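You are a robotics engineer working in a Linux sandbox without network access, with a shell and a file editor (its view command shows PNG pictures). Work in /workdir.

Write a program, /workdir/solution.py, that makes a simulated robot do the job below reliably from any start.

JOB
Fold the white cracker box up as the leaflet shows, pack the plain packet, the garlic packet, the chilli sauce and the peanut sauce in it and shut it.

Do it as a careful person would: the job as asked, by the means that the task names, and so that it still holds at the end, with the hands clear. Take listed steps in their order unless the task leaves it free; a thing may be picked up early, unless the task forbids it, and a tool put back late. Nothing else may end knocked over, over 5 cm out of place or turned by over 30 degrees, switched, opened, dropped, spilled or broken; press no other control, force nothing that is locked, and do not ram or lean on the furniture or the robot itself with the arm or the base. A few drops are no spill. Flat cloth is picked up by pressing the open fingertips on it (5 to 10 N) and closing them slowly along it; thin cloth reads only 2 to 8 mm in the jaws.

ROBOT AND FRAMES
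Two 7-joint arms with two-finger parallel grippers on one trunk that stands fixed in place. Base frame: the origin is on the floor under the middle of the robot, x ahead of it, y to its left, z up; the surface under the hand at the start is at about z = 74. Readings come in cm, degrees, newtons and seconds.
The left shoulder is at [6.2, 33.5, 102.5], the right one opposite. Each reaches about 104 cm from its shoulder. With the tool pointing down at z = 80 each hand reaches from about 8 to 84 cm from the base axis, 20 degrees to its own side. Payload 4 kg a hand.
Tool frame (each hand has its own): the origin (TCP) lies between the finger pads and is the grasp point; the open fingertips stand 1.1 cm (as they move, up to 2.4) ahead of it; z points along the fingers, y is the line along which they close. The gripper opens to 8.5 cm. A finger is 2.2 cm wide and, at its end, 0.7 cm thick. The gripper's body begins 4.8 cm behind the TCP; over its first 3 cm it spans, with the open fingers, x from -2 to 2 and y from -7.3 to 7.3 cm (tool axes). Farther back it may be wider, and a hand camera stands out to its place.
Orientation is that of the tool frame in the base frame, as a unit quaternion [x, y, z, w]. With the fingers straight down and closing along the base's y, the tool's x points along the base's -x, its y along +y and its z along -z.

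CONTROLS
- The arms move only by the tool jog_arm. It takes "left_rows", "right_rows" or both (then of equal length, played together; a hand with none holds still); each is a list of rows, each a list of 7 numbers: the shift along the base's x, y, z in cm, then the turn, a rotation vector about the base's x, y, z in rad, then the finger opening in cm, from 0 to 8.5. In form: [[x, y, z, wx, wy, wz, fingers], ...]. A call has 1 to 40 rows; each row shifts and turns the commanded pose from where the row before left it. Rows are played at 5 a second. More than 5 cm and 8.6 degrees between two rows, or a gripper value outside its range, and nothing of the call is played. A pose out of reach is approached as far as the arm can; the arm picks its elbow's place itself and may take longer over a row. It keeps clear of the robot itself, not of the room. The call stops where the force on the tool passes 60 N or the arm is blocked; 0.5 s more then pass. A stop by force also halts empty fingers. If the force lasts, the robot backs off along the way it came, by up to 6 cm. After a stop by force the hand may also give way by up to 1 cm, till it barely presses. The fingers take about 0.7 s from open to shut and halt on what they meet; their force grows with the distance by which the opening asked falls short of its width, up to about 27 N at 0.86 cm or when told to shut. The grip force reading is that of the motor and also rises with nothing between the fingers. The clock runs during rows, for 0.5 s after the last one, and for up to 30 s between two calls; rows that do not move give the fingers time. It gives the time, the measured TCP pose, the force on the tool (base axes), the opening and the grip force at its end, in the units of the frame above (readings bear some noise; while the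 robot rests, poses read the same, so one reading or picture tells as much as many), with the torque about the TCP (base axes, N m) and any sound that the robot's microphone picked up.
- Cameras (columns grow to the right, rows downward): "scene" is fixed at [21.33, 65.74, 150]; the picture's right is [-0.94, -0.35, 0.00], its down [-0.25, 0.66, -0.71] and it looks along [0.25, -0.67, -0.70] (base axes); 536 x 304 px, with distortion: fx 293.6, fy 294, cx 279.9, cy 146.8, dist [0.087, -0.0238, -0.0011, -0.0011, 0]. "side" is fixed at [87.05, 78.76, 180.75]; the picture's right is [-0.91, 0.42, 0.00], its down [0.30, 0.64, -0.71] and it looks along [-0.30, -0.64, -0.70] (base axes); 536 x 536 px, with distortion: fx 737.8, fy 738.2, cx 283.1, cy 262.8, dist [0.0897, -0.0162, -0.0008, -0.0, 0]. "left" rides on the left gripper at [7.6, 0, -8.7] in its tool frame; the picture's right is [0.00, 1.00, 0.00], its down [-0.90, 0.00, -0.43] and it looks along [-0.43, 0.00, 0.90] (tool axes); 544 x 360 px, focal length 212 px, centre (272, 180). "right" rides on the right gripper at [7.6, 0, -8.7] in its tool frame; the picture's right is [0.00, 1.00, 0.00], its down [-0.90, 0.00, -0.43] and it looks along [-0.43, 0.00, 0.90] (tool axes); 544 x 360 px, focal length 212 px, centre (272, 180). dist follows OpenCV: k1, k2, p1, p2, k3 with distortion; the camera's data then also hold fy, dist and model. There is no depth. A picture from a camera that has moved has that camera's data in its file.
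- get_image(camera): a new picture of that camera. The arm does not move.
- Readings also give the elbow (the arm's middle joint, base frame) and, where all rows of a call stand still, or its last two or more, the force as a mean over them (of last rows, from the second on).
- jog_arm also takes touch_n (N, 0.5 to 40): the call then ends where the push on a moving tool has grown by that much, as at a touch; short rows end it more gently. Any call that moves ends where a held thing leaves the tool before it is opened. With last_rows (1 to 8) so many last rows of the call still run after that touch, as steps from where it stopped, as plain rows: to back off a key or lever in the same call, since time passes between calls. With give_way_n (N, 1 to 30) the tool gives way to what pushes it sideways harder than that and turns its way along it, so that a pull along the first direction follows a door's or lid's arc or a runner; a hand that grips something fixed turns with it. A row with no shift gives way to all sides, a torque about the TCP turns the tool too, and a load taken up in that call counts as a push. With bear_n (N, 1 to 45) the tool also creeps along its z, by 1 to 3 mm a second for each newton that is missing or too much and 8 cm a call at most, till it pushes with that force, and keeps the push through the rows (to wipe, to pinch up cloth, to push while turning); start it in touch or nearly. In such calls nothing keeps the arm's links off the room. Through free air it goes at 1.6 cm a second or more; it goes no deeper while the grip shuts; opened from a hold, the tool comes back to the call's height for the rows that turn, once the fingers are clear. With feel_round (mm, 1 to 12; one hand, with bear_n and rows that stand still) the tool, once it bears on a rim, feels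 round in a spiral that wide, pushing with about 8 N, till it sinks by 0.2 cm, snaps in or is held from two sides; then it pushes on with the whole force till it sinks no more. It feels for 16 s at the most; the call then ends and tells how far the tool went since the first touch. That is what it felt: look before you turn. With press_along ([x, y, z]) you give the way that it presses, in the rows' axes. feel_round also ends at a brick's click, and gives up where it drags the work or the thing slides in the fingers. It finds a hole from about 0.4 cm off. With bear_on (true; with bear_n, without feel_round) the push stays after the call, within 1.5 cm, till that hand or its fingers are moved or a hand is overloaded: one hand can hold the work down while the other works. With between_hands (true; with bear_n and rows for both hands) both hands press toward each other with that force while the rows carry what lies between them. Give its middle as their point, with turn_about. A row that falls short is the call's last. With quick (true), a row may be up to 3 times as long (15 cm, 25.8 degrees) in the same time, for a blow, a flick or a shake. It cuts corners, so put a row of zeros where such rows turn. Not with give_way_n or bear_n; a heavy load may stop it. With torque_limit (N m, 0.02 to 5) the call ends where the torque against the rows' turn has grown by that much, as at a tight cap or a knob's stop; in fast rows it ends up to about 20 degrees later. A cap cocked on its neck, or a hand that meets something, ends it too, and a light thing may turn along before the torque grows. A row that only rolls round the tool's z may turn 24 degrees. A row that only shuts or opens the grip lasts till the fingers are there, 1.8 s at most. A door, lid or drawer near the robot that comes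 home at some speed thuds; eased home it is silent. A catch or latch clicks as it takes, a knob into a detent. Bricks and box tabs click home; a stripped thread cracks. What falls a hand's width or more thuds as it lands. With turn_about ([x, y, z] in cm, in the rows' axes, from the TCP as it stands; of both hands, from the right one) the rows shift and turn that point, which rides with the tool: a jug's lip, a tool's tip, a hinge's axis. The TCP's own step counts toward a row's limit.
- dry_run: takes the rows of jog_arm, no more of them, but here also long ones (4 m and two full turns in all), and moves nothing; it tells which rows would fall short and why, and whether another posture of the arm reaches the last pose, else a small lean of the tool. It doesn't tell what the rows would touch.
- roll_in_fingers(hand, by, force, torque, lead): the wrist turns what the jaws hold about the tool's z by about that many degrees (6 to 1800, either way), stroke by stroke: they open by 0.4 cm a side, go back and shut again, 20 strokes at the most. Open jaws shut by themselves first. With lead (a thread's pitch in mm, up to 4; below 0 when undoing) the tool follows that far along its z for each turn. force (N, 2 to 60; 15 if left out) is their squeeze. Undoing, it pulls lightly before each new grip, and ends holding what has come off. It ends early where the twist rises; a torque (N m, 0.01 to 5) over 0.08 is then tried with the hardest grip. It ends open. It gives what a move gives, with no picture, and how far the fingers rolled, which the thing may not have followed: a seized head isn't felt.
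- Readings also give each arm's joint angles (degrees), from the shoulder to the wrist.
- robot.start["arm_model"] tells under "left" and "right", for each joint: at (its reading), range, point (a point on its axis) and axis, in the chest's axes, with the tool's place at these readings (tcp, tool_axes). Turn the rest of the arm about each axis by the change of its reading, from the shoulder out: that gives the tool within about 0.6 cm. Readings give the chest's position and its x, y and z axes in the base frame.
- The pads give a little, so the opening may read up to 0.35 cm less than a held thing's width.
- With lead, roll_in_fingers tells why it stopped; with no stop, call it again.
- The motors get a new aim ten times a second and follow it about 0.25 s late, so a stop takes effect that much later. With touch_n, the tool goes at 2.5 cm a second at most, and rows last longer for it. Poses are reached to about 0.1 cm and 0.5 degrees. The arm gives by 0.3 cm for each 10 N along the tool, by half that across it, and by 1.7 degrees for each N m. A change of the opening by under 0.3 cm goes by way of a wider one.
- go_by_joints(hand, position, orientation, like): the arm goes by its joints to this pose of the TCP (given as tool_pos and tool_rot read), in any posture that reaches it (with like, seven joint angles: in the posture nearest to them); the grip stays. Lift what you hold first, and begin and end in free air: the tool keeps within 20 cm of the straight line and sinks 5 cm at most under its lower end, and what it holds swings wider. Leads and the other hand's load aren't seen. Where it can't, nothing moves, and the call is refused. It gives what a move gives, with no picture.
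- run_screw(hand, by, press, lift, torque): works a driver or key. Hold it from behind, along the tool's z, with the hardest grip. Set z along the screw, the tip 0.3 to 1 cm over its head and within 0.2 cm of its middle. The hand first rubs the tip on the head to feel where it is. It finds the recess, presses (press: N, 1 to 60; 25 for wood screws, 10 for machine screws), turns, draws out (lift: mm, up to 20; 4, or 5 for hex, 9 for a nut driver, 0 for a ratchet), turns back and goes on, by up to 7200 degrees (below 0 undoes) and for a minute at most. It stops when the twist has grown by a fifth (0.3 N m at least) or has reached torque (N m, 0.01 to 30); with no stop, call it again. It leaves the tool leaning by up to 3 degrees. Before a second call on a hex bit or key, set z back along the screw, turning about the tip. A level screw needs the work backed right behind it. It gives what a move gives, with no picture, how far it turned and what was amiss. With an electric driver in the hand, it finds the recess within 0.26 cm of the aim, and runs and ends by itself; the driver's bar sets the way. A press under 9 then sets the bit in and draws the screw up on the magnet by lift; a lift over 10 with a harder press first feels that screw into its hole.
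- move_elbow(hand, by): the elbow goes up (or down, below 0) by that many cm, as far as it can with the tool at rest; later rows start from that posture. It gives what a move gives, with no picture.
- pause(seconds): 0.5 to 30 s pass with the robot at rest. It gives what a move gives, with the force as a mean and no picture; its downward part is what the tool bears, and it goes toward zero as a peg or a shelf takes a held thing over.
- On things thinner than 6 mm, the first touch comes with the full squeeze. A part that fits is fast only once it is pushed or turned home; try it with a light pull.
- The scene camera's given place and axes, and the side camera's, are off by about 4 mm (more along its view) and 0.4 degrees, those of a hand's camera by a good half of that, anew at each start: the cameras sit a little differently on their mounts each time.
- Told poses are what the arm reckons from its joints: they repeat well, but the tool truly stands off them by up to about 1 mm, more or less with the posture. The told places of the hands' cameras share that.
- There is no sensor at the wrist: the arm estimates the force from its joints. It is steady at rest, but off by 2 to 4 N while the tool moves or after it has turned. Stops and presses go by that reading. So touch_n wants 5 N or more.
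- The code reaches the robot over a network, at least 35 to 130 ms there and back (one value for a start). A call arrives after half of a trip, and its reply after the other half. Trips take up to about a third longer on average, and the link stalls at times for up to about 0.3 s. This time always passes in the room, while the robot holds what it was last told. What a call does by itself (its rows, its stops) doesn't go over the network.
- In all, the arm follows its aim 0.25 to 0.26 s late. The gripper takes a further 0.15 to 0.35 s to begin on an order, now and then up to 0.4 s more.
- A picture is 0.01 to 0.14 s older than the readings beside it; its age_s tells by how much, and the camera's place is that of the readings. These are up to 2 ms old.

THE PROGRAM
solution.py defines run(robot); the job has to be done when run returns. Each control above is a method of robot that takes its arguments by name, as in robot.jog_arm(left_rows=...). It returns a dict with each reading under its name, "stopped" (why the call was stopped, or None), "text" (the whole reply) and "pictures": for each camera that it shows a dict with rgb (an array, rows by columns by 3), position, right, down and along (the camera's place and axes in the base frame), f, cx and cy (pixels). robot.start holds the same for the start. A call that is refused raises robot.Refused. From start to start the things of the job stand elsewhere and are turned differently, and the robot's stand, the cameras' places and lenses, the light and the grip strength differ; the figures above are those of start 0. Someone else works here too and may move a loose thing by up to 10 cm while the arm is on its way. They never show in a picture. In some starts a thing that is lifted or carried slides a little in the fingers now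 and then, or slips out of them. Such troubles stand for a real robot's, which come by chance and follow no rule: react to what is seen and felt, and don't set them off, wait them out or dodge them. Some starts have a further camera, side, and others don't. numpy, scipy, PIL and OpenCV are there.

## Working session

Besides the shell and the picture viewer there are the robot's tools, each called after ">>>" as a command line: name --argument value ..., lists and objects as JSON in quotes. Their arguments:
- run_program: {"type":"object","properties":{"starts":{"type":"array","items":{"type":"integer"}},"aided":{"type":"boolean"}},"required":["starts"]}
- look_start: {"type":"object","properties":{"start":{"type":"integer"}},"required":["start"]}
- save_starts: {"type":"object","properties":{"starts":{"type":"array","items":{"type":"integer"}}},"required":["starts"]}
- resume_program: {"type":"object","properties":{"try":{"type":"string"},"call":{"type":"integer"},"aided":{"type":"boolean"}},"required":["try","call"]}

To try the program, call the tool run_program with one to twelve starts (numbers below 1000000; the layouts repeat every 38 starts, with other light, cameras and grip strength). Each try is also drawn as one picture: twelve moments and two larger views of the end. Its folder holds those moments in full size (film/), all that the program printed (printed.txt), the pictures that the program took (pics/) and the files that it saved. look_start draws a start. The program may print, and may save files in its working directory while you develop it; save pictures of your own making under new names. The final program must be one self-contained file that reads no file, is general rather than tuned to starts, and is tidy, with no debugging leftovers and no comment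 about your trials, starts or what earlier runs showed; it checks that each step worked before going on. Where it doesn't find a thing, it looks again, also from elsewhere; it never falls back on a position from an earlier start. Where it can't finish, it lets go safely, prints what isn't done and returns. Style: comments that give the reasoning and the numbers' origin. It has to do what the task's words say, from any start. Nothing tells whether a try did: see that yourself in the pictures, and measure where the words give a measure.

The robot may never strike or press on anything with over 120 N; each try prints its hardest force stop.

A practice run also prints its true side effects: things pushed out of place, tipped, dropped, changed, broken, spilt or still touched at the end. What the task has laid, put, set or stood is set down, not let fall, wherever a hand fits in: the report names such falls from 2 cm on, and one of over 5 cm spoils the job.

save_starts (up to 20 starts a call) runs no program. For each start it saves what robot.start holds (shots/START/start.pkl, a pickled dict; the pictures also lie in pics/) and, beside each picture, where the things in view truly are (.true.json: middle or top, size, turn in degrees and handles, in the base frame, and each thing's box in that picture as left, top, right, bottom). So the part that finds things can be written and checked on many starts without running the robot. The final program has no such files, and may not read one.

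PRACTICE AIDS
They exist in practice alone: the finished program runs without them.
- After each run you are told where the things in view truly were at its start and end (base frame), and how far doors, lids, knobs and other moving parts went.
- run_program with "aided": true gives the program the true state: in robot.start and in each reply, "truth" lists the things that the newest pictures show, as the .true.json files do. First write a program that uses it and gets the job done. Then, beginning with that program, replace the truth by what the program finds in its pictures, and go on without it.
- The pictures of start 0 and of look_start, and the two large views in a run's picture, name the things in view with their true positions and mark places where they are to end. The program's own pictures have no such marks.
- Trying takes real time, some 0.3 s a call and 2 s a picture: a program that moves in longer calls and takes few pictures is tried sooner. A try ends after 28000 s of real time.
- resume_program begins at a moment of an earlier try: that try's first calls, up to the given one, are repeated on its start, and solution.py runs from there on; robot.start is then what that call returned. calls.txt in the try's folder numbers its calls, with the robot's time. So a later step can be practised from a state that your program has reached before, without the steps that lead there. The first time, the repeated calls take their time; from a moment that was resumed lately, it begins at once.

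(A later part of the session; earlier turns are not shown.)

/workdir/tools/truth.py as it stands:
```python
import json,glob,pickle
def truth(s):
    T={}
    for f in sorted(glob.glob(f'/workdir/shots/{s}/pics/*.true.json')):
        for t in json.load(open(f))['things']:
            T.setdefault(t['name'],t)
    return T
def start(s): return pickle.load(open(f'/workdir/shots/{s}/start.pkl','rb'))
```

View /workdir/view/side0.png

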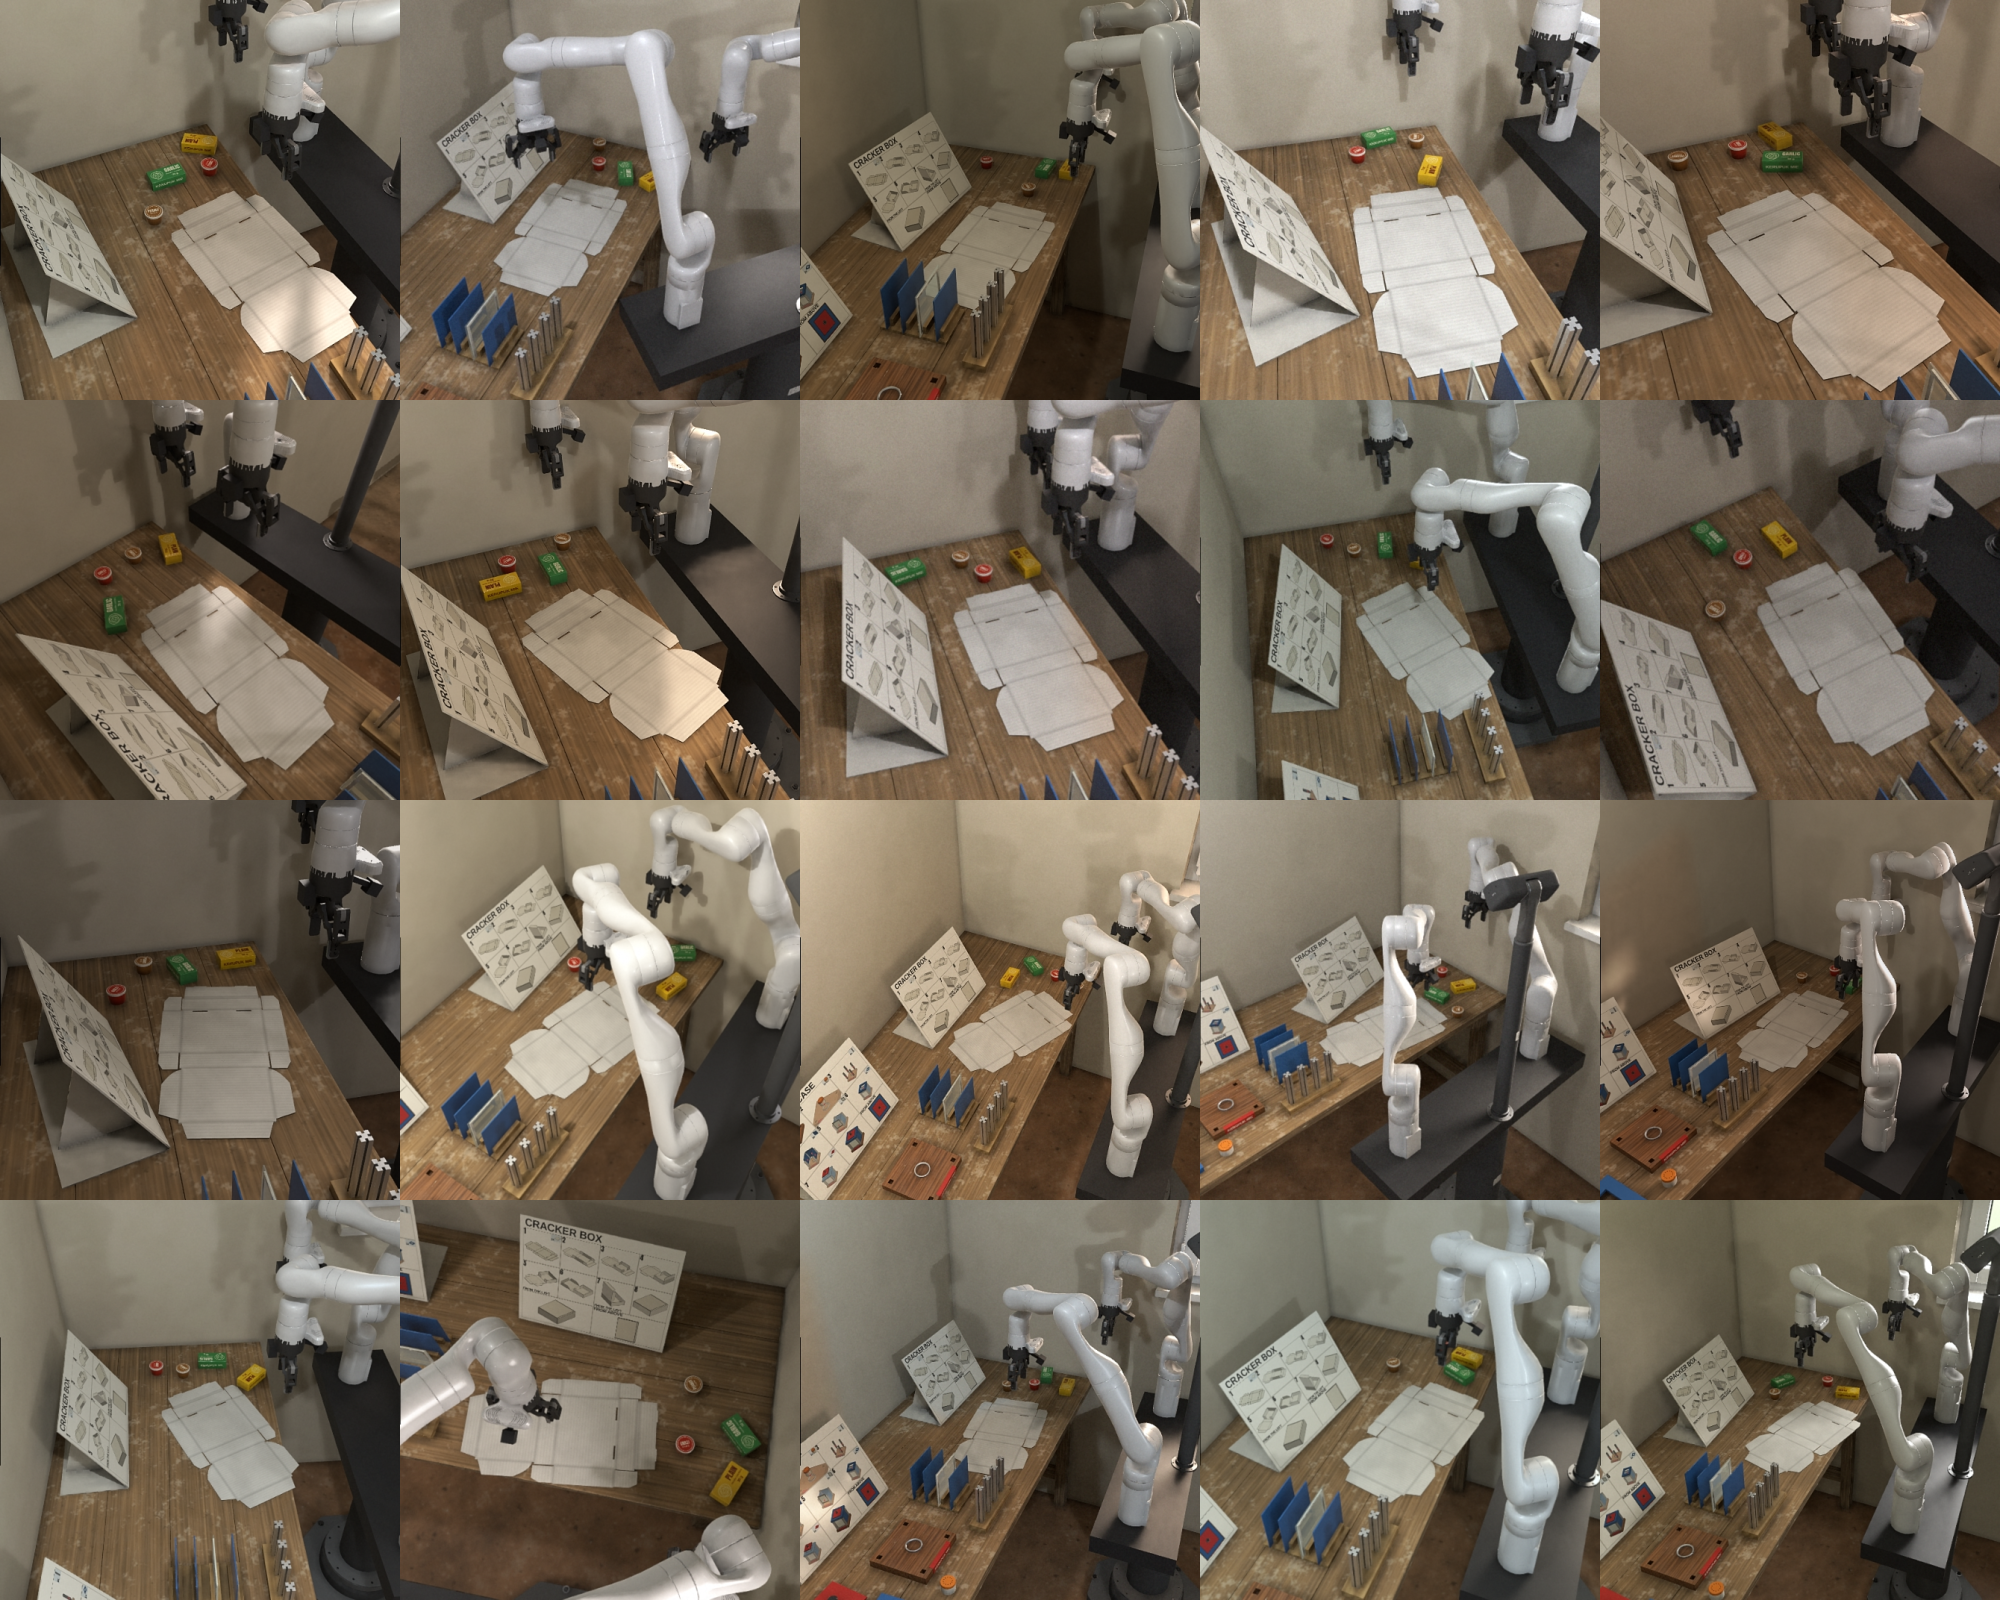

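```bash
cd /workdir; python3 - <<'E'
import sys; sys.path.insert(0,'tools')
from truth import *
import numpy as np
print(truth(38)['leaflet'])
# all parts in box frame, averaged
from collections import defaultdict
A=defaultdict(list)
for s in range(40):
    T=truth(s); b=T['white cracker box']
    if 'white cracker box left side' not in T or 'white cracker box right side' not in T: continue
    a=np.radians(b['yaw']); 
    R=np.array([[np.cos(a),np.sin(a)],[-np.sin(a),np.cos(a)]]); c=np.array(b['centre'][:2])
    for n,t in T.items():
        if 'cracker' in n:
            for k in('centre','pivot','top'):
                if k in t: A[n,k].append(R@(np.array(t[k][:2])-c))
            if 'handles' in t: A[n,'h'].append(R@(np.array(t['handles'][0][:2])-c))
            if 'axis' in t: A[n,'axis'].append(R@np.array(t['axis'][:2])); A[n,'so'].append(t['shut_open'])
for k in sorted(A): print(k[0][18:],k[1],np.round(np.mean(A[k],0),2),np.round(np.std(A[k],0),2),len(A[k]))
E
```

```text
{'name': 'leaflet', 'centre': [85.1, -10.9, 87.3], 'size': [42.0, 19.3, 26.5], 'yaw': -85.0, 'tilt': 0, 'foot_top_z': [74.0, 100.5], 'box': [99, 210, 331, 360]}
 centre [0. 0.] [0. 0.] 24
back wall axis [1. 0.] [0.   0.01] 24
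back wall centre [-1.00e-02  1.06e+01] [0.07 0.03] 24
back wall pivot [-0.01  8.17] [0.06 0.04] 24
back wall so [90.  0.] [0. 0.] 24
front wall axis [-1. -0.] [0.   0.01] 23
front wall centre [ -0.   -10.58] [0.07 0.04] 23
front wall pivot [-0.02 -8.15] [0.06 0.03] 23
front wall so [90.  0.] [0. 0.] 23
inner wall axis [-1. -0.] [0.   0.01] 15
inner wall centre [  0.02 -16.  ] [0.1  0.05] 15
inner wall h [ 1.000e-02 -1.757e+01] [0.09 0.03] 15
inner wall pivot [  0.02 -13.64] [0.08 0.04] 15
inner wall so [90.  0.] [0. 0.] 15
inside top [-0.    0.17] [0.04 0.05] 24
left back ear axis [ 1. -0.] [0.   0.01] 22
left back ear centre [-12.04  10.53] [0.07 0.06] 22
left back ear h [-11.08  12.59] [0.06 0.07] 22
left back ear pivot [-12.11   7.83] [0.05 0.07] 22
left back ear so [90.  0.] [0. 0.] 22
left front ear axis [-1. -0.] [0.   0.01] 18
left front ear centre [-12.06 -10.72] [0.06 0.06] 18
left front ear h [-11.08 -13.02] [0.07 0.06] 18
left front ear pivot [-12.12  -7.8 ] [0.06 0.06] 18
left front ear so [90.  0.] [0. 0.] 18
left lid wing axis [0. 1.] [0.01 0.  ] 18
left lid wing centre [-11.04  20.94] [0.12 0.07] 18
left lid wing h [-12.41  22.03] [0.12 0.08] 18
left lid wing pivot [-9.19 20.64] [0.1  0.05] 18
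left lid wing so [90.  0.] [0. 0.] 18
left side axis [-0.  1.] [0.01 0.  ] 24
left side centre [-12.08   0.  ] [0.04 0.07] 24
left side pivot [-9.65 -0.01] [0.04 0.07] 24
left side so [90.  0.] [0. 0.] 24
lid axis [1. 0.] [0.   0.01] 19
lid centre [-0.   20.65] [0.1  0.04] 19
lid pivot [-1.000e-02  1.298e+01] [0.08 0.05] 19
lid so [90.  0.] [0. 0.] 19
lid flap axis [ 1. -0.] [0. 0.] 3
lid flap centre [ 0.18 30.28] [0.04 0.  ] 3
lid flap h [ 0.15 31.48] [0.04 0.01] 3
lid flap pivot [ 0.18 28.23] [0.03 0.02] 3
lid flap so [90.  0.] [0. 0.] 3
right back ear axis [ 1. -0.] [0.   0.01] 15
right back ear centre [12.04 10.53] [0.05 0.06] 15
right back ear h [11.62 12.59] [0.06 0.06] 15
right back ear pivot [12.11  7.83] [0.04 0.05] 15
right back ear so [90.  0.] [0. 0.] 15
right front ear axis [-1. -0.] [0.   0.01] 6
right front ear centre [ 12.06 -10.71] [0.05 0.05] 6
right front ear h [ 11.64 -12.98] [0.08 0.06] 6
right front ear pivot [12.13 -7.8 ] [0.06 0.07] 6
right front ear so [90.  0.] [0. 0.] 6
right lid wing axis [ 0. -1.] [0.01 0.  ] 7
right lid wing centre [11.03 20.94] [0.13 0.08] 7
right lid wing h [12.37 22.04] [0.13 0.08] 7
right lid wing pivot [ 9.19 20.63] [0.13 0.03] 7
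right lid wing so [90.  0.] [0. 0.] 7
right side axis [ 0. -1.] [0.01 0.  ] 24
right side centre [1.207e+01 1.000e-02] [0.04 0.07] 24
right side pivot [9.65 0.01] [0.04 0.06] 24
right side so [90.  0.] [0. 0.] 24
wall top axis [-1. -0.] [0.   0.01] 21
wall top centre [ -0.  -13.3] [0.08 0.04] 21
wall top pivot [ 1.000e-02 -1.297e+01] [0.08 0.04] 21
wall top so [90.  0.] [0. 0.] 21
```

```bash
cd /workdir; cat > solution.py <<'E'
import numpy as np, cv2
from scipy.spatial.transform import Rotation as Rot
def run(robot):
    st=dict(robot.start)
    def go(h,p,R,g=8.5):
        p0=np.array(st[h+'_tool_pos']); R0=Rot.from_quat(st[h+'_tool_rot'])
        d=np.array(p)-p0; w=(R*R0.inv()).as_rotvec()
        n=int(max(np.linalg.norm(d)/3,np.degrees(np.linalg.norm(w))/7))+1
        r=robot.jog_arm(**{h+'_rows':[list(d/n)+list(w/n)+[g]]*n})
        print(r['text']); st.update(r)
    down=Rot.from_quat([0,1,0,0])
    def tilt(a): return Rot.from_euler('y',-a,degrees=True)*down
    for y in (14,2,-10):
        go('left',[58,y,106],tilt(40)); robot.get_image(camera='left')
    for y in (-10,2,14):
        go('left',[62,y,96],tilt(40)); robot.get_image(camera='left')
    go('left',[45,2,96],tilt(0))
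    for y in (-12,2,16,28):
        go('left',[42,y,86],tilt(-25)); robot.get_image(camera='left')
E
```

```text
(no output)
```

```bash
cd /workdir; sed -i 's/for y in (14,2,-10):/for y in (0,-10,-20):/; s/for y in (-10,2,14):/for y in (-22,-10,2):/; s/\[58,y,106\]/[64,y,106]/; s/\[62,y,96\]/[66,y,94]/' solution.py
```

```text
(no output)
```

>>> run_program --starts '[0]' --aided true

```text
start 0: the program ran to its end; ended at 23 s after 21 calls; force stops 0; side effects: none; picture: runs/004_start0/film.png
truly, at the start (base frame, cm): white cracker box middle [42.6, 1.0, 74.1], turned 7.0 degrees; plain packet middle [37.1, -39.3, 75.7], turned -35.0 degrees; white cracker box inside top [42.6, 1.2, 74.3], turned 7.0 degrees; garlic packet middle [51.4, -29.9, 75.7], turned 180.0 degrees; chilli sauce middle [38.8, -28.4, 75.7], turned 44.0 degrees; peanut sauce middle [59.7, -17.4, 75.7], turned 169.0 degrees; white cracker box left side middle [30.6, -0.6, 74.1], turned to -0.0 degrees (shut 90.0, open 0.0); white cracker box back wall middle [41.2, 11.5, 74.1], turned to -0.0 degrees (shut 90.0, open 0.0); white cracker box left back ear middle [29.3, 9.9, 74.1], turned to 0.0 degrees (shut 90.0, open 0.0); white cracker box front wall middle [44.0, -9.5, 74.1], turned to -0.0 degrees (shut 90.0, open 0.0); white cracker box left front ear middle [32.0, -11.2, 74.1], turned to -0.0 degrees (shut 90.0, open 0.0); white cracker box wall top middle [44.3, -12.2, 74.1], turned to -0.0 degrees (shut 90.0, open 0.0); white cracker box right side middle [54.6, 2.5, 74.1], turned to 0.0 degrees (shut 90.0, open 0.0); white cracker box lid middle [39.9, 21.4, 74.1], turned to -0.0 degrees (shut 90.0, open 0.0); white cracker box right back ear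 middle [53.2, 13.0, 74.1], turned to 0.0 degrees (shut 90.0, open 0.0); white cracker box left lid wing middle [28.9, 20.3, 74.1], turned to 0.0 degrees (shut 90.0, open 0.0)
truly, at the end (base frame, cm): white cracker box middle [42.6, 1.0, 74.1], turned 7.0 degrees; plain packet middle [37.1, -39.3, 75.7], turned -35.0 degrees; white cracker box inside top [42.6, 1.2, 74.3], turned 7.0 degrees; garlic packet middle [51.4, -29.9, 75.7], turned 180.0 degrees; chilli sauce middle [38.8, -28.4, 75.7], turned 44.0 degrees; peanut sauce middle [59.7, -17.4, 75.7], turned 169.0 degrees; slotted post middle [38.5, 39.2, 82.0], turned -90.0 degrees; white cracker box lid flap middle [38.7, 31.0, 74.1], turned to 0.0 degrees (shut 90.0, open 0.0); white cracker box lid middle [39.9, 21.4, 74.1], turned to -0.0 degrees (shut 90.0, open 0.0); white cracker box right lid wing middle [50.8, 23.2, 74.1], turned to 0.0 degrees (shut 90.0, open 0.0); slotted post middle [38.5, 44.4, 82.0], turned -90.0 degrees; white cracker box left lid wing middle [28.9, 20.3, 74.1], turned to 0.0 degrees (shut 90.0, open 0.0); white cracker box back wall middle [41.2, 11.5, 74.1], turned to -0.0 degrees (shut 90.0, open 0.0); blue pane middle [49.7, 46.5, 81.4], turned -90.0 degrees; white cracker box right back ear middle [53.2, 13.0, 74.1], turned to 0.0 degrees (shut 90.0, open 0.0); post holder middle [38.5, 47.0, 75.1], turned -90.0 degrees
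truly, parts that move: white cracker box left side turns from 90 (shut) to 0 (open) degrees: -0 at the start, -0 to -0 on the way, -0 at the end; white cracker box back wall turns from 90 (shut) to 0 (open) degrees: -0 at the start, -0 to -0 on the way, -0 at the end; white cracker box left back ear turns from 90 (shut) to 0 (open) degrees: 0 at the start, 0 to 0 on the way, 0 at the end; white cracker box front wall turns from 90 (shut) to 0 (open) degrees: -0 at the start, -0 to -0 on the way, -0 at the end; white cracker box left front ear turns from 90 (shut) to 0 (open) degrees: -0 at the start, -0 to -0 on the way, -0 at the end; white cracker box wall top turns from 90 (shut) to 0 (open) degrees: -0 at the start, -0 to -0 on the way, -0 at the end; white cracker box right side turns from 90 (shut) to 0 (open) degrees: 0 at the start, 0 to 0 on the way, 0 at the end; white cracker box lid turns from 90 (shut) to 0 (open) degrees: -0 at the start, -0 to -0 on the way, -0 at the end
.3, -22.4, 88.3, -133.1]
right_elbow: [7.6, -12.69, 139.28]
left joints allow a turn about the tool's z of: [60.0, -330.0]
chest position: [0.0, 0.0, 102.5]
chest axes: [[1.0, 0.0, 0.0], [0.0, 1.0, 0.0], [0.0, 0.0, 1.0]]
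time: 18.3
left_tool_pos: [41.99, 1.95, 86.01]
left_tool_rot: [0.001, 0.977, -0.003, -0.215]
left_wrist_force: [0.5, -0.1, -1.3]
left_torque: [0.14, 0.16, 0.0]
left_opening: 8.52
left_grip_force: 0.1
left_joint angles: [16.5, 52.3, -31.6, 73.1, 8.3, 78.9, 135.7]
left_elbow: [37.92, 24.19, 128.5]
right_tool_pos: [29.54, -35.25, 107.22]
right_tool_rot: [-0.001, 1.0, 0.0, 0.0]
right_wrist_force: [2.3, 0.7, 1.4]
right_torque: [-0.07, 0.43, -0.06]
right_opening: 8.52
right_grip_force: 0.2
right_joint angles: [-96.7, -28.1, -54.1, 109.3, -22.4, 88.3, -133.1]
right_elbow: [7.61, -12.79, 139.41]
left joints allow a turn about the tool's z of: [80.0, -360.0]
chest position: [0.0, 0.0, 102.5]
chest axes: [[1.0, 0.0001, 0.0], [-0.0001, 1.0, 0.0], [0.0, 0.0, 1.0]]
time: 20.2
left_tool_pos: [41.98, 16.03, 86.05]
left_tool_rot: [0.0, 0.976, -0.002, -0.216]
left_wrist_force: [-0.2, 0.8, -0.9]
left_torque: [-0.06, 0.13, 0.03]
left_opening: 8.52
left_grip_force: 0.1
left_joint angles: [0.1, 45.9, -32.4, 87.7, 11.2, 74.6, 146.3]
left_elbow: [36.01, 33.62, 131.99]
right_tool_pos: [29.53, -35.26, 107.22]
right_tool_rot: [-0.001, 1.0, 0.0, 0.0]
right_wrist_force: [1.0, 1.3, 1.1]
right_torque: [-0.13, 0.22, -0.09]
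right_opening: 8.52
right_grip_force: 0.1
right_joint angles: [-96.7, -28.0, -54.1, 109.3, -22.4, 88.3, -133.1]
right_elbow: [7.61, -12.79, 139.41]
left joints allow a turn about the tool's z of: [80.0, -360.0]
chest position: [0.0, 0.0, 102.5]
chest axes: [[1.0, 0.0, 0.0], [0.0, 1.0, 0.0], [0.0, 0.0, 1.0]]
time: 22.5
left_tool_pos: [42.08, 27.86, 85.98]
left_tool_rot: [-0.001, 0.976, 0.002, -0.217]
left_wrist_force: [0.7, 1.0, -0.2]
left_torque: [-0.11, 0.26, 0.08]
left_opening: 8.52
left_grip_force: 0.1
left_joint angles: [-12.5, 43.0, -30.2, 93.0, 14.5, 74.2, 157.7]
left_elbow: [33.7, 39.71, 133.49]
right_tool_pos: [29.54, -35.26, 107.22]
right_tool_rot: [-0.001, 1.0, 0.0, 0.0]
right_wrist_force: [1.7, 0.7, 0.1]
right_torque: [-0.07, 0.3, -0.1]
right_opening: 8.52
right_grip_force: 0.2
right_joint angles: [-96.7, -28.1, -54.1, 109.3, -22.4, 88.3, -133.1]
right_elbow: [7.61, -12.79, 139.41]
left joints allow a turn about the tool's z of: [60.0, -360.0]
chest position: [0.0, 0.0, 102.5]
chest axes: [[1.0, 0.0, 0.0], [0.0, 1.0, 0.0], [0.0, 0.0, 1.0]]
```

```bash
cd /workdir; ls runs/004_start0 runs/004_start0/*/; cat runs/004_start0/calls.txt | cut -c1-200; python3 - <<'E'
import cv2,glob,numpy as np
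fs=sorted(glob.glob('/workdir/runs/004_start0/pics/*left.png'))
print(fs)
ims=[cv2.imread(f) for f in fs][-10:]
cv2.imwrite('/workdir/view/a.png',np.vstack([np.hstack(ims[:3]),np.hstack(ims[3:6])]))
cv2.imwrite('/workdir/view/b.png',cv2.resize(np.vstack([np.hstack(ims[6:8]),np.hstack(ims[8:10])]),None,fx=1.5,fy=1.5,interpolation=cv2.INTER_CUBIC))
E
```

```text
runs/004_start0:
calls.txt
film
film.png
pics
printed.txt
solution.py

runs/004_start0/film/:
00_0s.png
01_0s.png
02_6s.png
03_6s.png
04_6s.png
05_12s.png
06_12s.png
07_18s.png
08_18s.png
09_18s.png
10_23s.png
11_23s.png

runs/004_start0/pics/:
000_left.json
000_left.png
000_right.json
000_right.png
000_scene.json
000_scene.png
000_side.json
000_side.png
002_left.json
002_left.png
004_left.json
004_left.png
007_left.json
007_left.png
009_left.json
009_left.png
011_left.json
011_left.png
014_left.json
014_left.png
017_left.json
017_left.png
020_left.json
020_left.png
022_left.json
022_left.png
024_left.json
024_left.png
1 2.4 s jog_arm
2 2.5 s get_image
3 3.9 s jog_arm
4 4.0 s get_image
5 6.3 s jog_arm
6 6.4 s get_image
7 8.8 s jog_arm
8 9.0 s get_image
9 10.8 s jog_arm
10 10.9 s get_image
11 12.3 s jog_arm
12 12.4 s get_image
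13 14.7 s jog_arm
14 16.5 s jog_arm
15 16.6 s get_image
16 18.3 s jog_arm
17 18.4 s get_image
18 20.2 s jog_arm
19 20.3 s get_image
20 22.5 s jog_arm
21 22.6 s get_image
['/workdir/runs/004_start0/pics/000_left.png', '/workdir/runs/004_start0/pics/002_left.png', '/workdir/runs/004_start0/pics/004_left.png', '/workdir/runs/004_start0/pics/007_left.png', '/workdir/runs/004_start0/pics/009_left.png', '/workdir/runs/004_start0/pics/011_left.png', '/workdir/runs/004_start0/pics/014_left.png', '/workdir/runs/004_start0/pics/017_left.png', '/workdir/runs/004_start0/pics/020_left.png', '/workdir/runs/004_start0/pics/022_left.png', '/workdir/runs/004_start0/pics/024_left.png']
```

View /workdir/view/a.png

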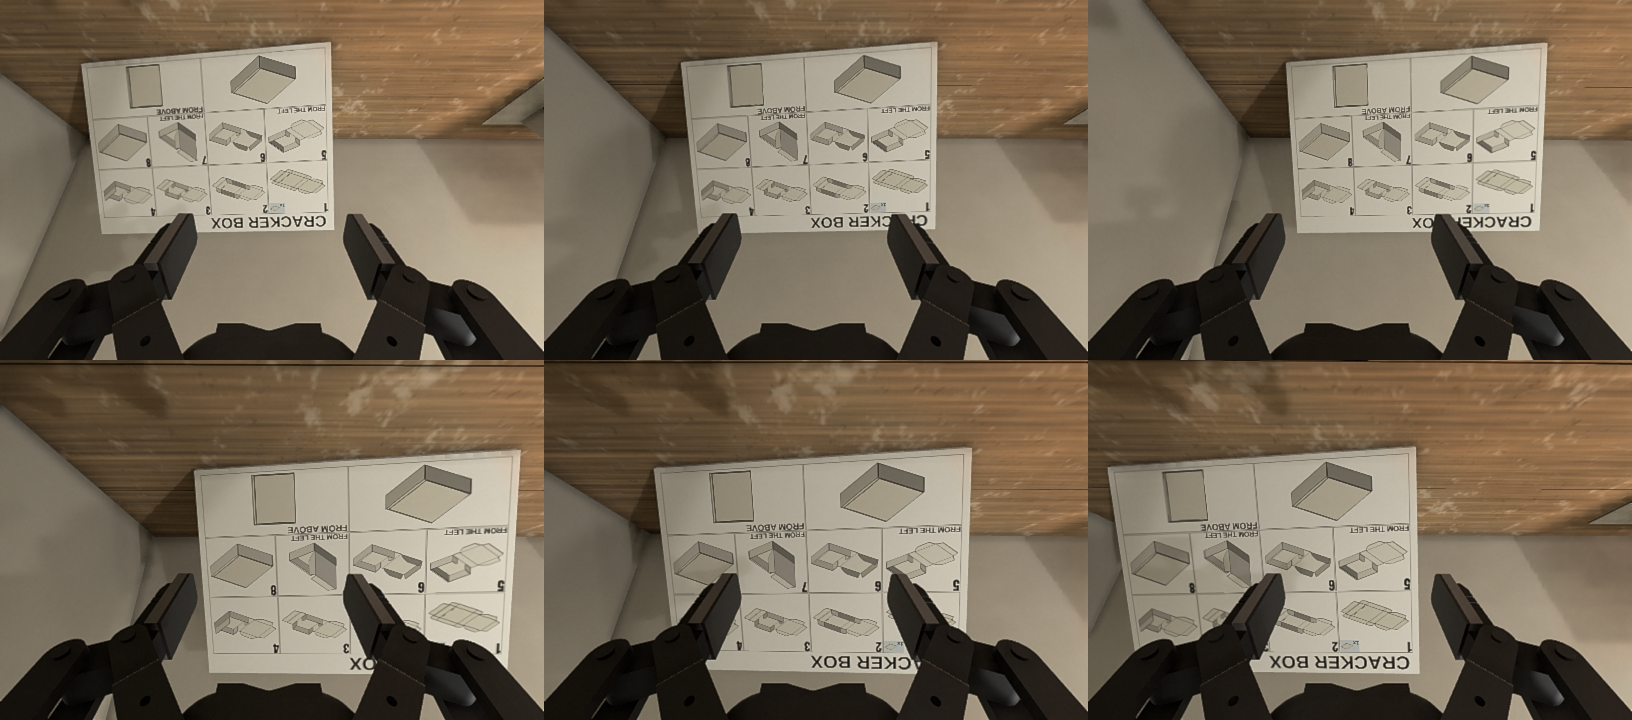

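View /workdir/view/b.png

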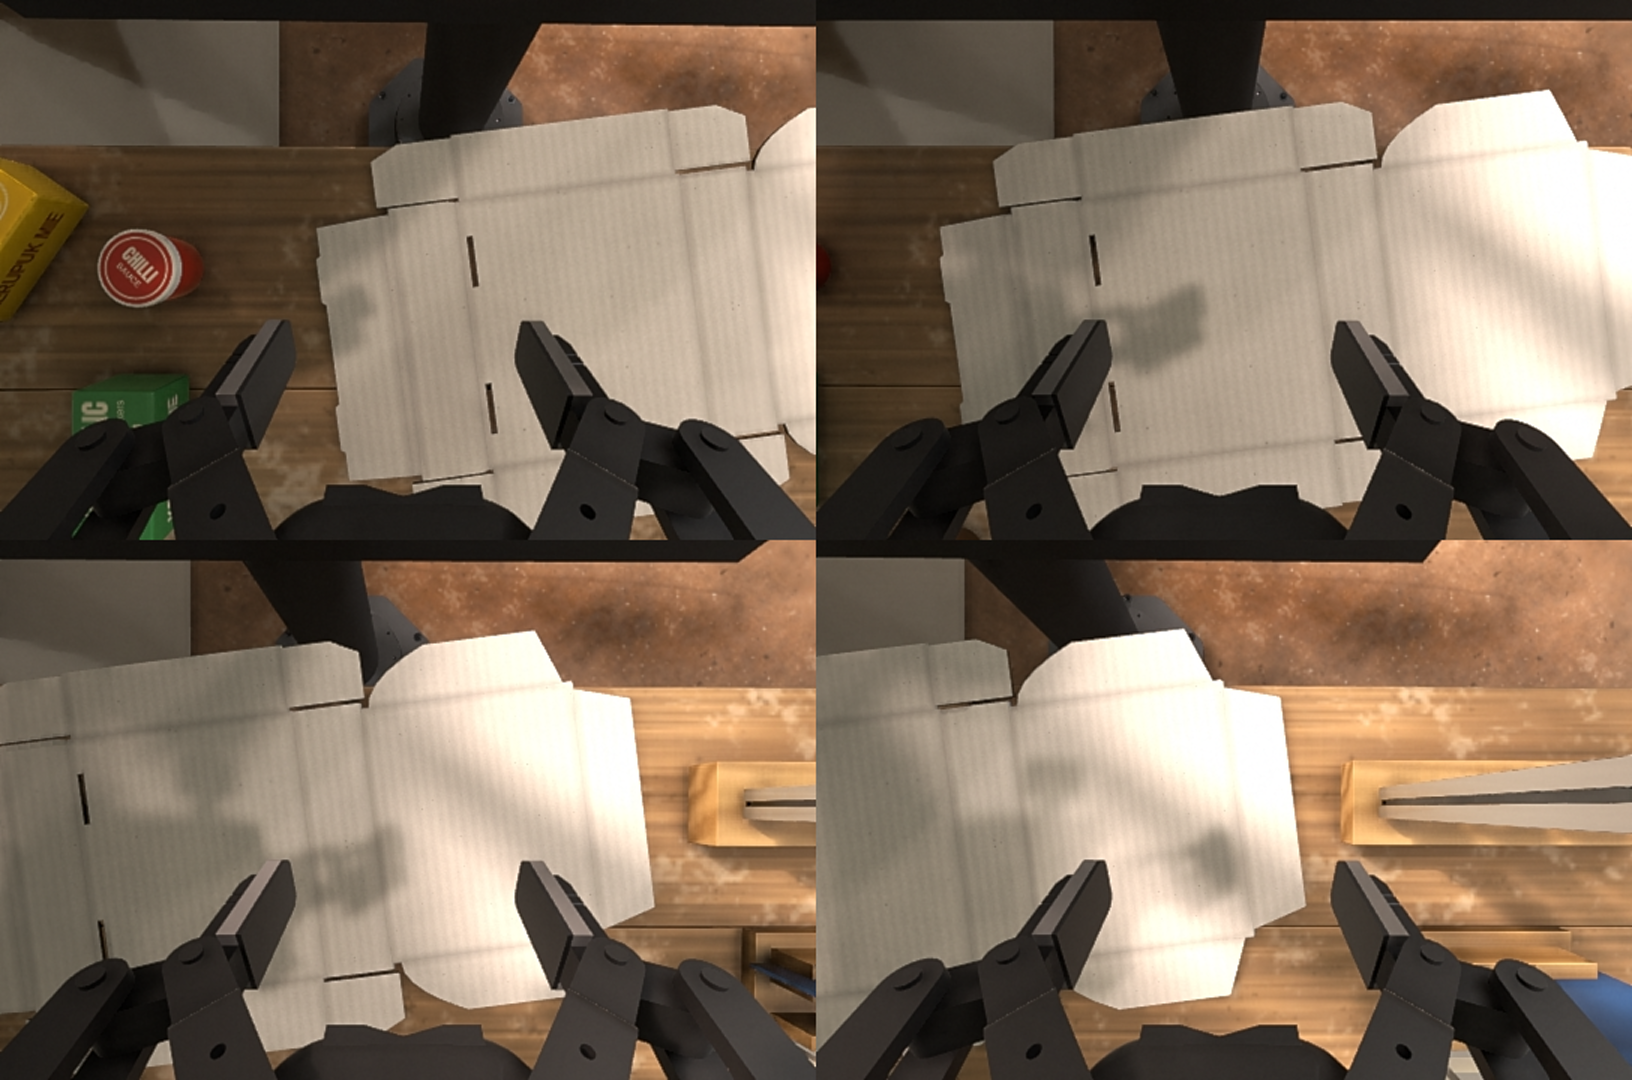

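```bash
cd /workdir; cat > solution.py <<'E'
import numpy as np, cv2
from scipy.spatial.transform import Rotation as Rot
def run(robot):
    st=dict(robot.start)
    def go(h,p,R,g=8.5):
        p0=np.array(st[h+'_tool_pos']); R0=Rot.from_quat(st[h+'_tool_rot'])
        d=np.array(p)-p0; w=(R*R0.inv()).as_rotvec()
        n=int(max(np.linalg.norm(d)/3,np.degrees(np.linalg.norm(w))/7))+1
        r=robot.jog_arm(**{h+'_rows':[list(d/n)+list(w/n)+[g]]*n})
        print(r[h+'_tool_pos'],r['stopped']); st.update(r)
    down=Rot.from_quat([0,1,0,0])
    def tilt(a): return Rot.from_euler('y',-a,degrees=True)*down
    go('left',[60,5,104],tilt(50))
    for x,z in ((79,102),(76,95.5)):
      for y in (5,-5,-15,-25)[::1 if z>100 else -1]:
        go('left',[x-(y+11)*0.087,y,z],tilt(50)); robot.get_image(camera='left')
E
```

```text
(no output)
```

>>> run_program --starts '[0]'

```text
start 0: the program ran to its end; ended at 16 s after 17 calls; force stops 0; side effects: none; picture: runs/005_start0/film.png
truly, at the start (base frame, cm): white cracker box middle [42.6, 1.0, 74.1], turned 7.0 degrees; plain packet middle [37.1, -39.3, 75.7], turned -35.0 degrees; white cracker box inside top [42.6, 1.2, 74.3], turned 7.0 degrees; garlic packet middle [51.4, -29.9, 75.7], turned 180.0 degrees; chilli sauce middle [38.8, -28.4, 75.7], turned 44.0 degrees; peanut sauce middle [59.7, -17.4, 75.7], turned 169.0 degrees; white cracker box left side middle [30.6, -0.6, 74.1], turned to -0.0 degrees (shut 90.0, open 0.0); white cracker box back wall middle [41.2, 11.5, 74.1], turned to -0.0 degrees (shut 90.0, open 0.0); white cracker box left back ear middle [29.3, 9.9, 74.1], turned to 0.0 degrees (shut 90.0, open 0.0); white cracker box front wall middle [44.0, -9.5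, 74.1], turned to -0.0 degrees (shut 90.0, open 0.0); white cracker box left front ear middle [32.0, -11.2, 74.1], turned to -0.0 degrees (shut 90.0, open 0.0); white cracker box wall top middle [44.3, -12.2, 74.1], turned to -0.0 degrees (shut 90.0, open 0.0); white cracker box right side middle [54.6, 2.5, 74.1], turned to 0.0 degrees (shut 90.0, open 0.0); white cracker box lid middle [39.9, 21.4, 74.1], turned to -0.0 degrees (shut 90.0, open 0.0); white cracker box right back ear middle [53.2, 13.0, 74.1], turned to 0.0 degrees (shut 90.0, open 0.0); white cracker box left lid wing middle [28.9, 20.3, 74.1], turned to 0.0 degrees (shut 90.0, open 0.0)
truly, at the end (base frame, cm): white cracker box middle [42.6, 1.0, 74.1], turned 7.0 degrees; plain packet middle [37.1, -39.3, 75.7], turned -35.0 degrees; white cracker box inside top [42.6, 1.2, 74.3], turned 7.0 degrees; garlic packet middle [51.4, -29.9, 75.7], turned 180.0 degrees; chilli sauce middle [38.8, -28.4, 75.7], turned 44.0 degrees; peanut sauce middle [59.7, -17.4, 75.7], turned 169.0 degrees; leaflet middle [85.1, -10.9, 87.3], turned -85.0 degrees; white cracker box right side middle [54.6, 2.5, 74.1], turned to 0.0 degrees (shut 90.0, open 0.0); white cracker box right front ear middle [55.9, -8.1, 74.1], turned to -0.0 degrees (shut 90.0, open 0.0); white cracker box right back ear middle [53.2, 13.0, 74.1], turned to 0.0 degrees (shut 90.0, open 0.0); white cracker box right lid wing middle [50.8, 23.2, 74.1], turned to 0.0 degrees (shut 90.0, open 0.0); white cracker box front wall middle [44.0, -9.5, 74.1], turned to -0.0 degrees (shut 90.0, open 0.0); white cracker box back wall middle [41.2, 11.5, 74.1], turned to -0.0 degrees (shut 90.0, open 0.0); white cracker box wall top middle [44.3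, -12.2, 74.1], turned to -0.0 degrees (shut 90.0, open 0.0); white cracker box left front ear middle [32.0, -11.2, 74.1], turned to -0.0 degrees (shut 90.0, open 0.0); white cracker box inner wall middle [44.7, -14.9, 74.1], turned to -0.0 degrees (shut 90.0, open 0.0)
truly, parts that move: white cracker box left side turns from 90 (shut) to 0 (open) degrees: -0 at the start, -0 to -0 on the way, -0 at the end; white cracker box back wall turns from 90 (shut) to 0 (open) degrees: -0 at the start, -0 to -0 on the way, -0 at the end; white cracker box left back ear turns from 90 (shut) to 0 (open) degrees: 0 at the start, 0 to 0 on the way, 0 at the end; white cracker box front wall turns from 90 (shut) to 0 (open) degrees: -0 at the start, -0 to -0 on the way, -0 at the end; white cracker box left front ear turns from 90 (shut) to 0 (open) degrees: -0 at the start, -0 to -0 on the way, -0 at the end; white cracker box wall top turns from 90 (shut) to 0 (open) degrees: -0 at the start, -0 to -0 on the way, -0 at the end; white cracker box right side turns from 90 (shut) to 0 (open) degrees: 0 at the start, 0 to 0 on the way, 0 at the end; white cracker box lid turns from 90 (shut) to 0 (open) degrees: -0 at the start, -0 to -0 on the way, -0 at the end
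[60.0, 4.92, 104.0] None
[77.55, 5.06, 101.98] None
[78.44, -5.02, 101.96] None
[79.38, -14.93, 102.01] None
[79.5, -17.61, 102.0] None
[79.04, -18.71, 100.95] None
[76.25, -15.0, 95.42] None
[75.6, -4.9, 95.47] None
[74.47, 4.93, 95.56] None
```

```bash
cd /workdir; python3 - <<'E'
import cv2,glob,numpy as np
fs=sorted(glob.glob('/workdir/runs/005_start0/pics/*left.png'))
ims=[cv2.imread(f)[::-1,::-1][100:,40:500] for f in fs][-8:]
cv2.imwrite('/workdir/view/a.png',cv2.resize(np.vstack([np.hstack([ims[0],ims[2]]),np.hstack([ims[7],ims[5]])]),None,fx=2,fy=2,interpolation=cv2.INTER_CUBIC))
E
```

```text
(no output)
```

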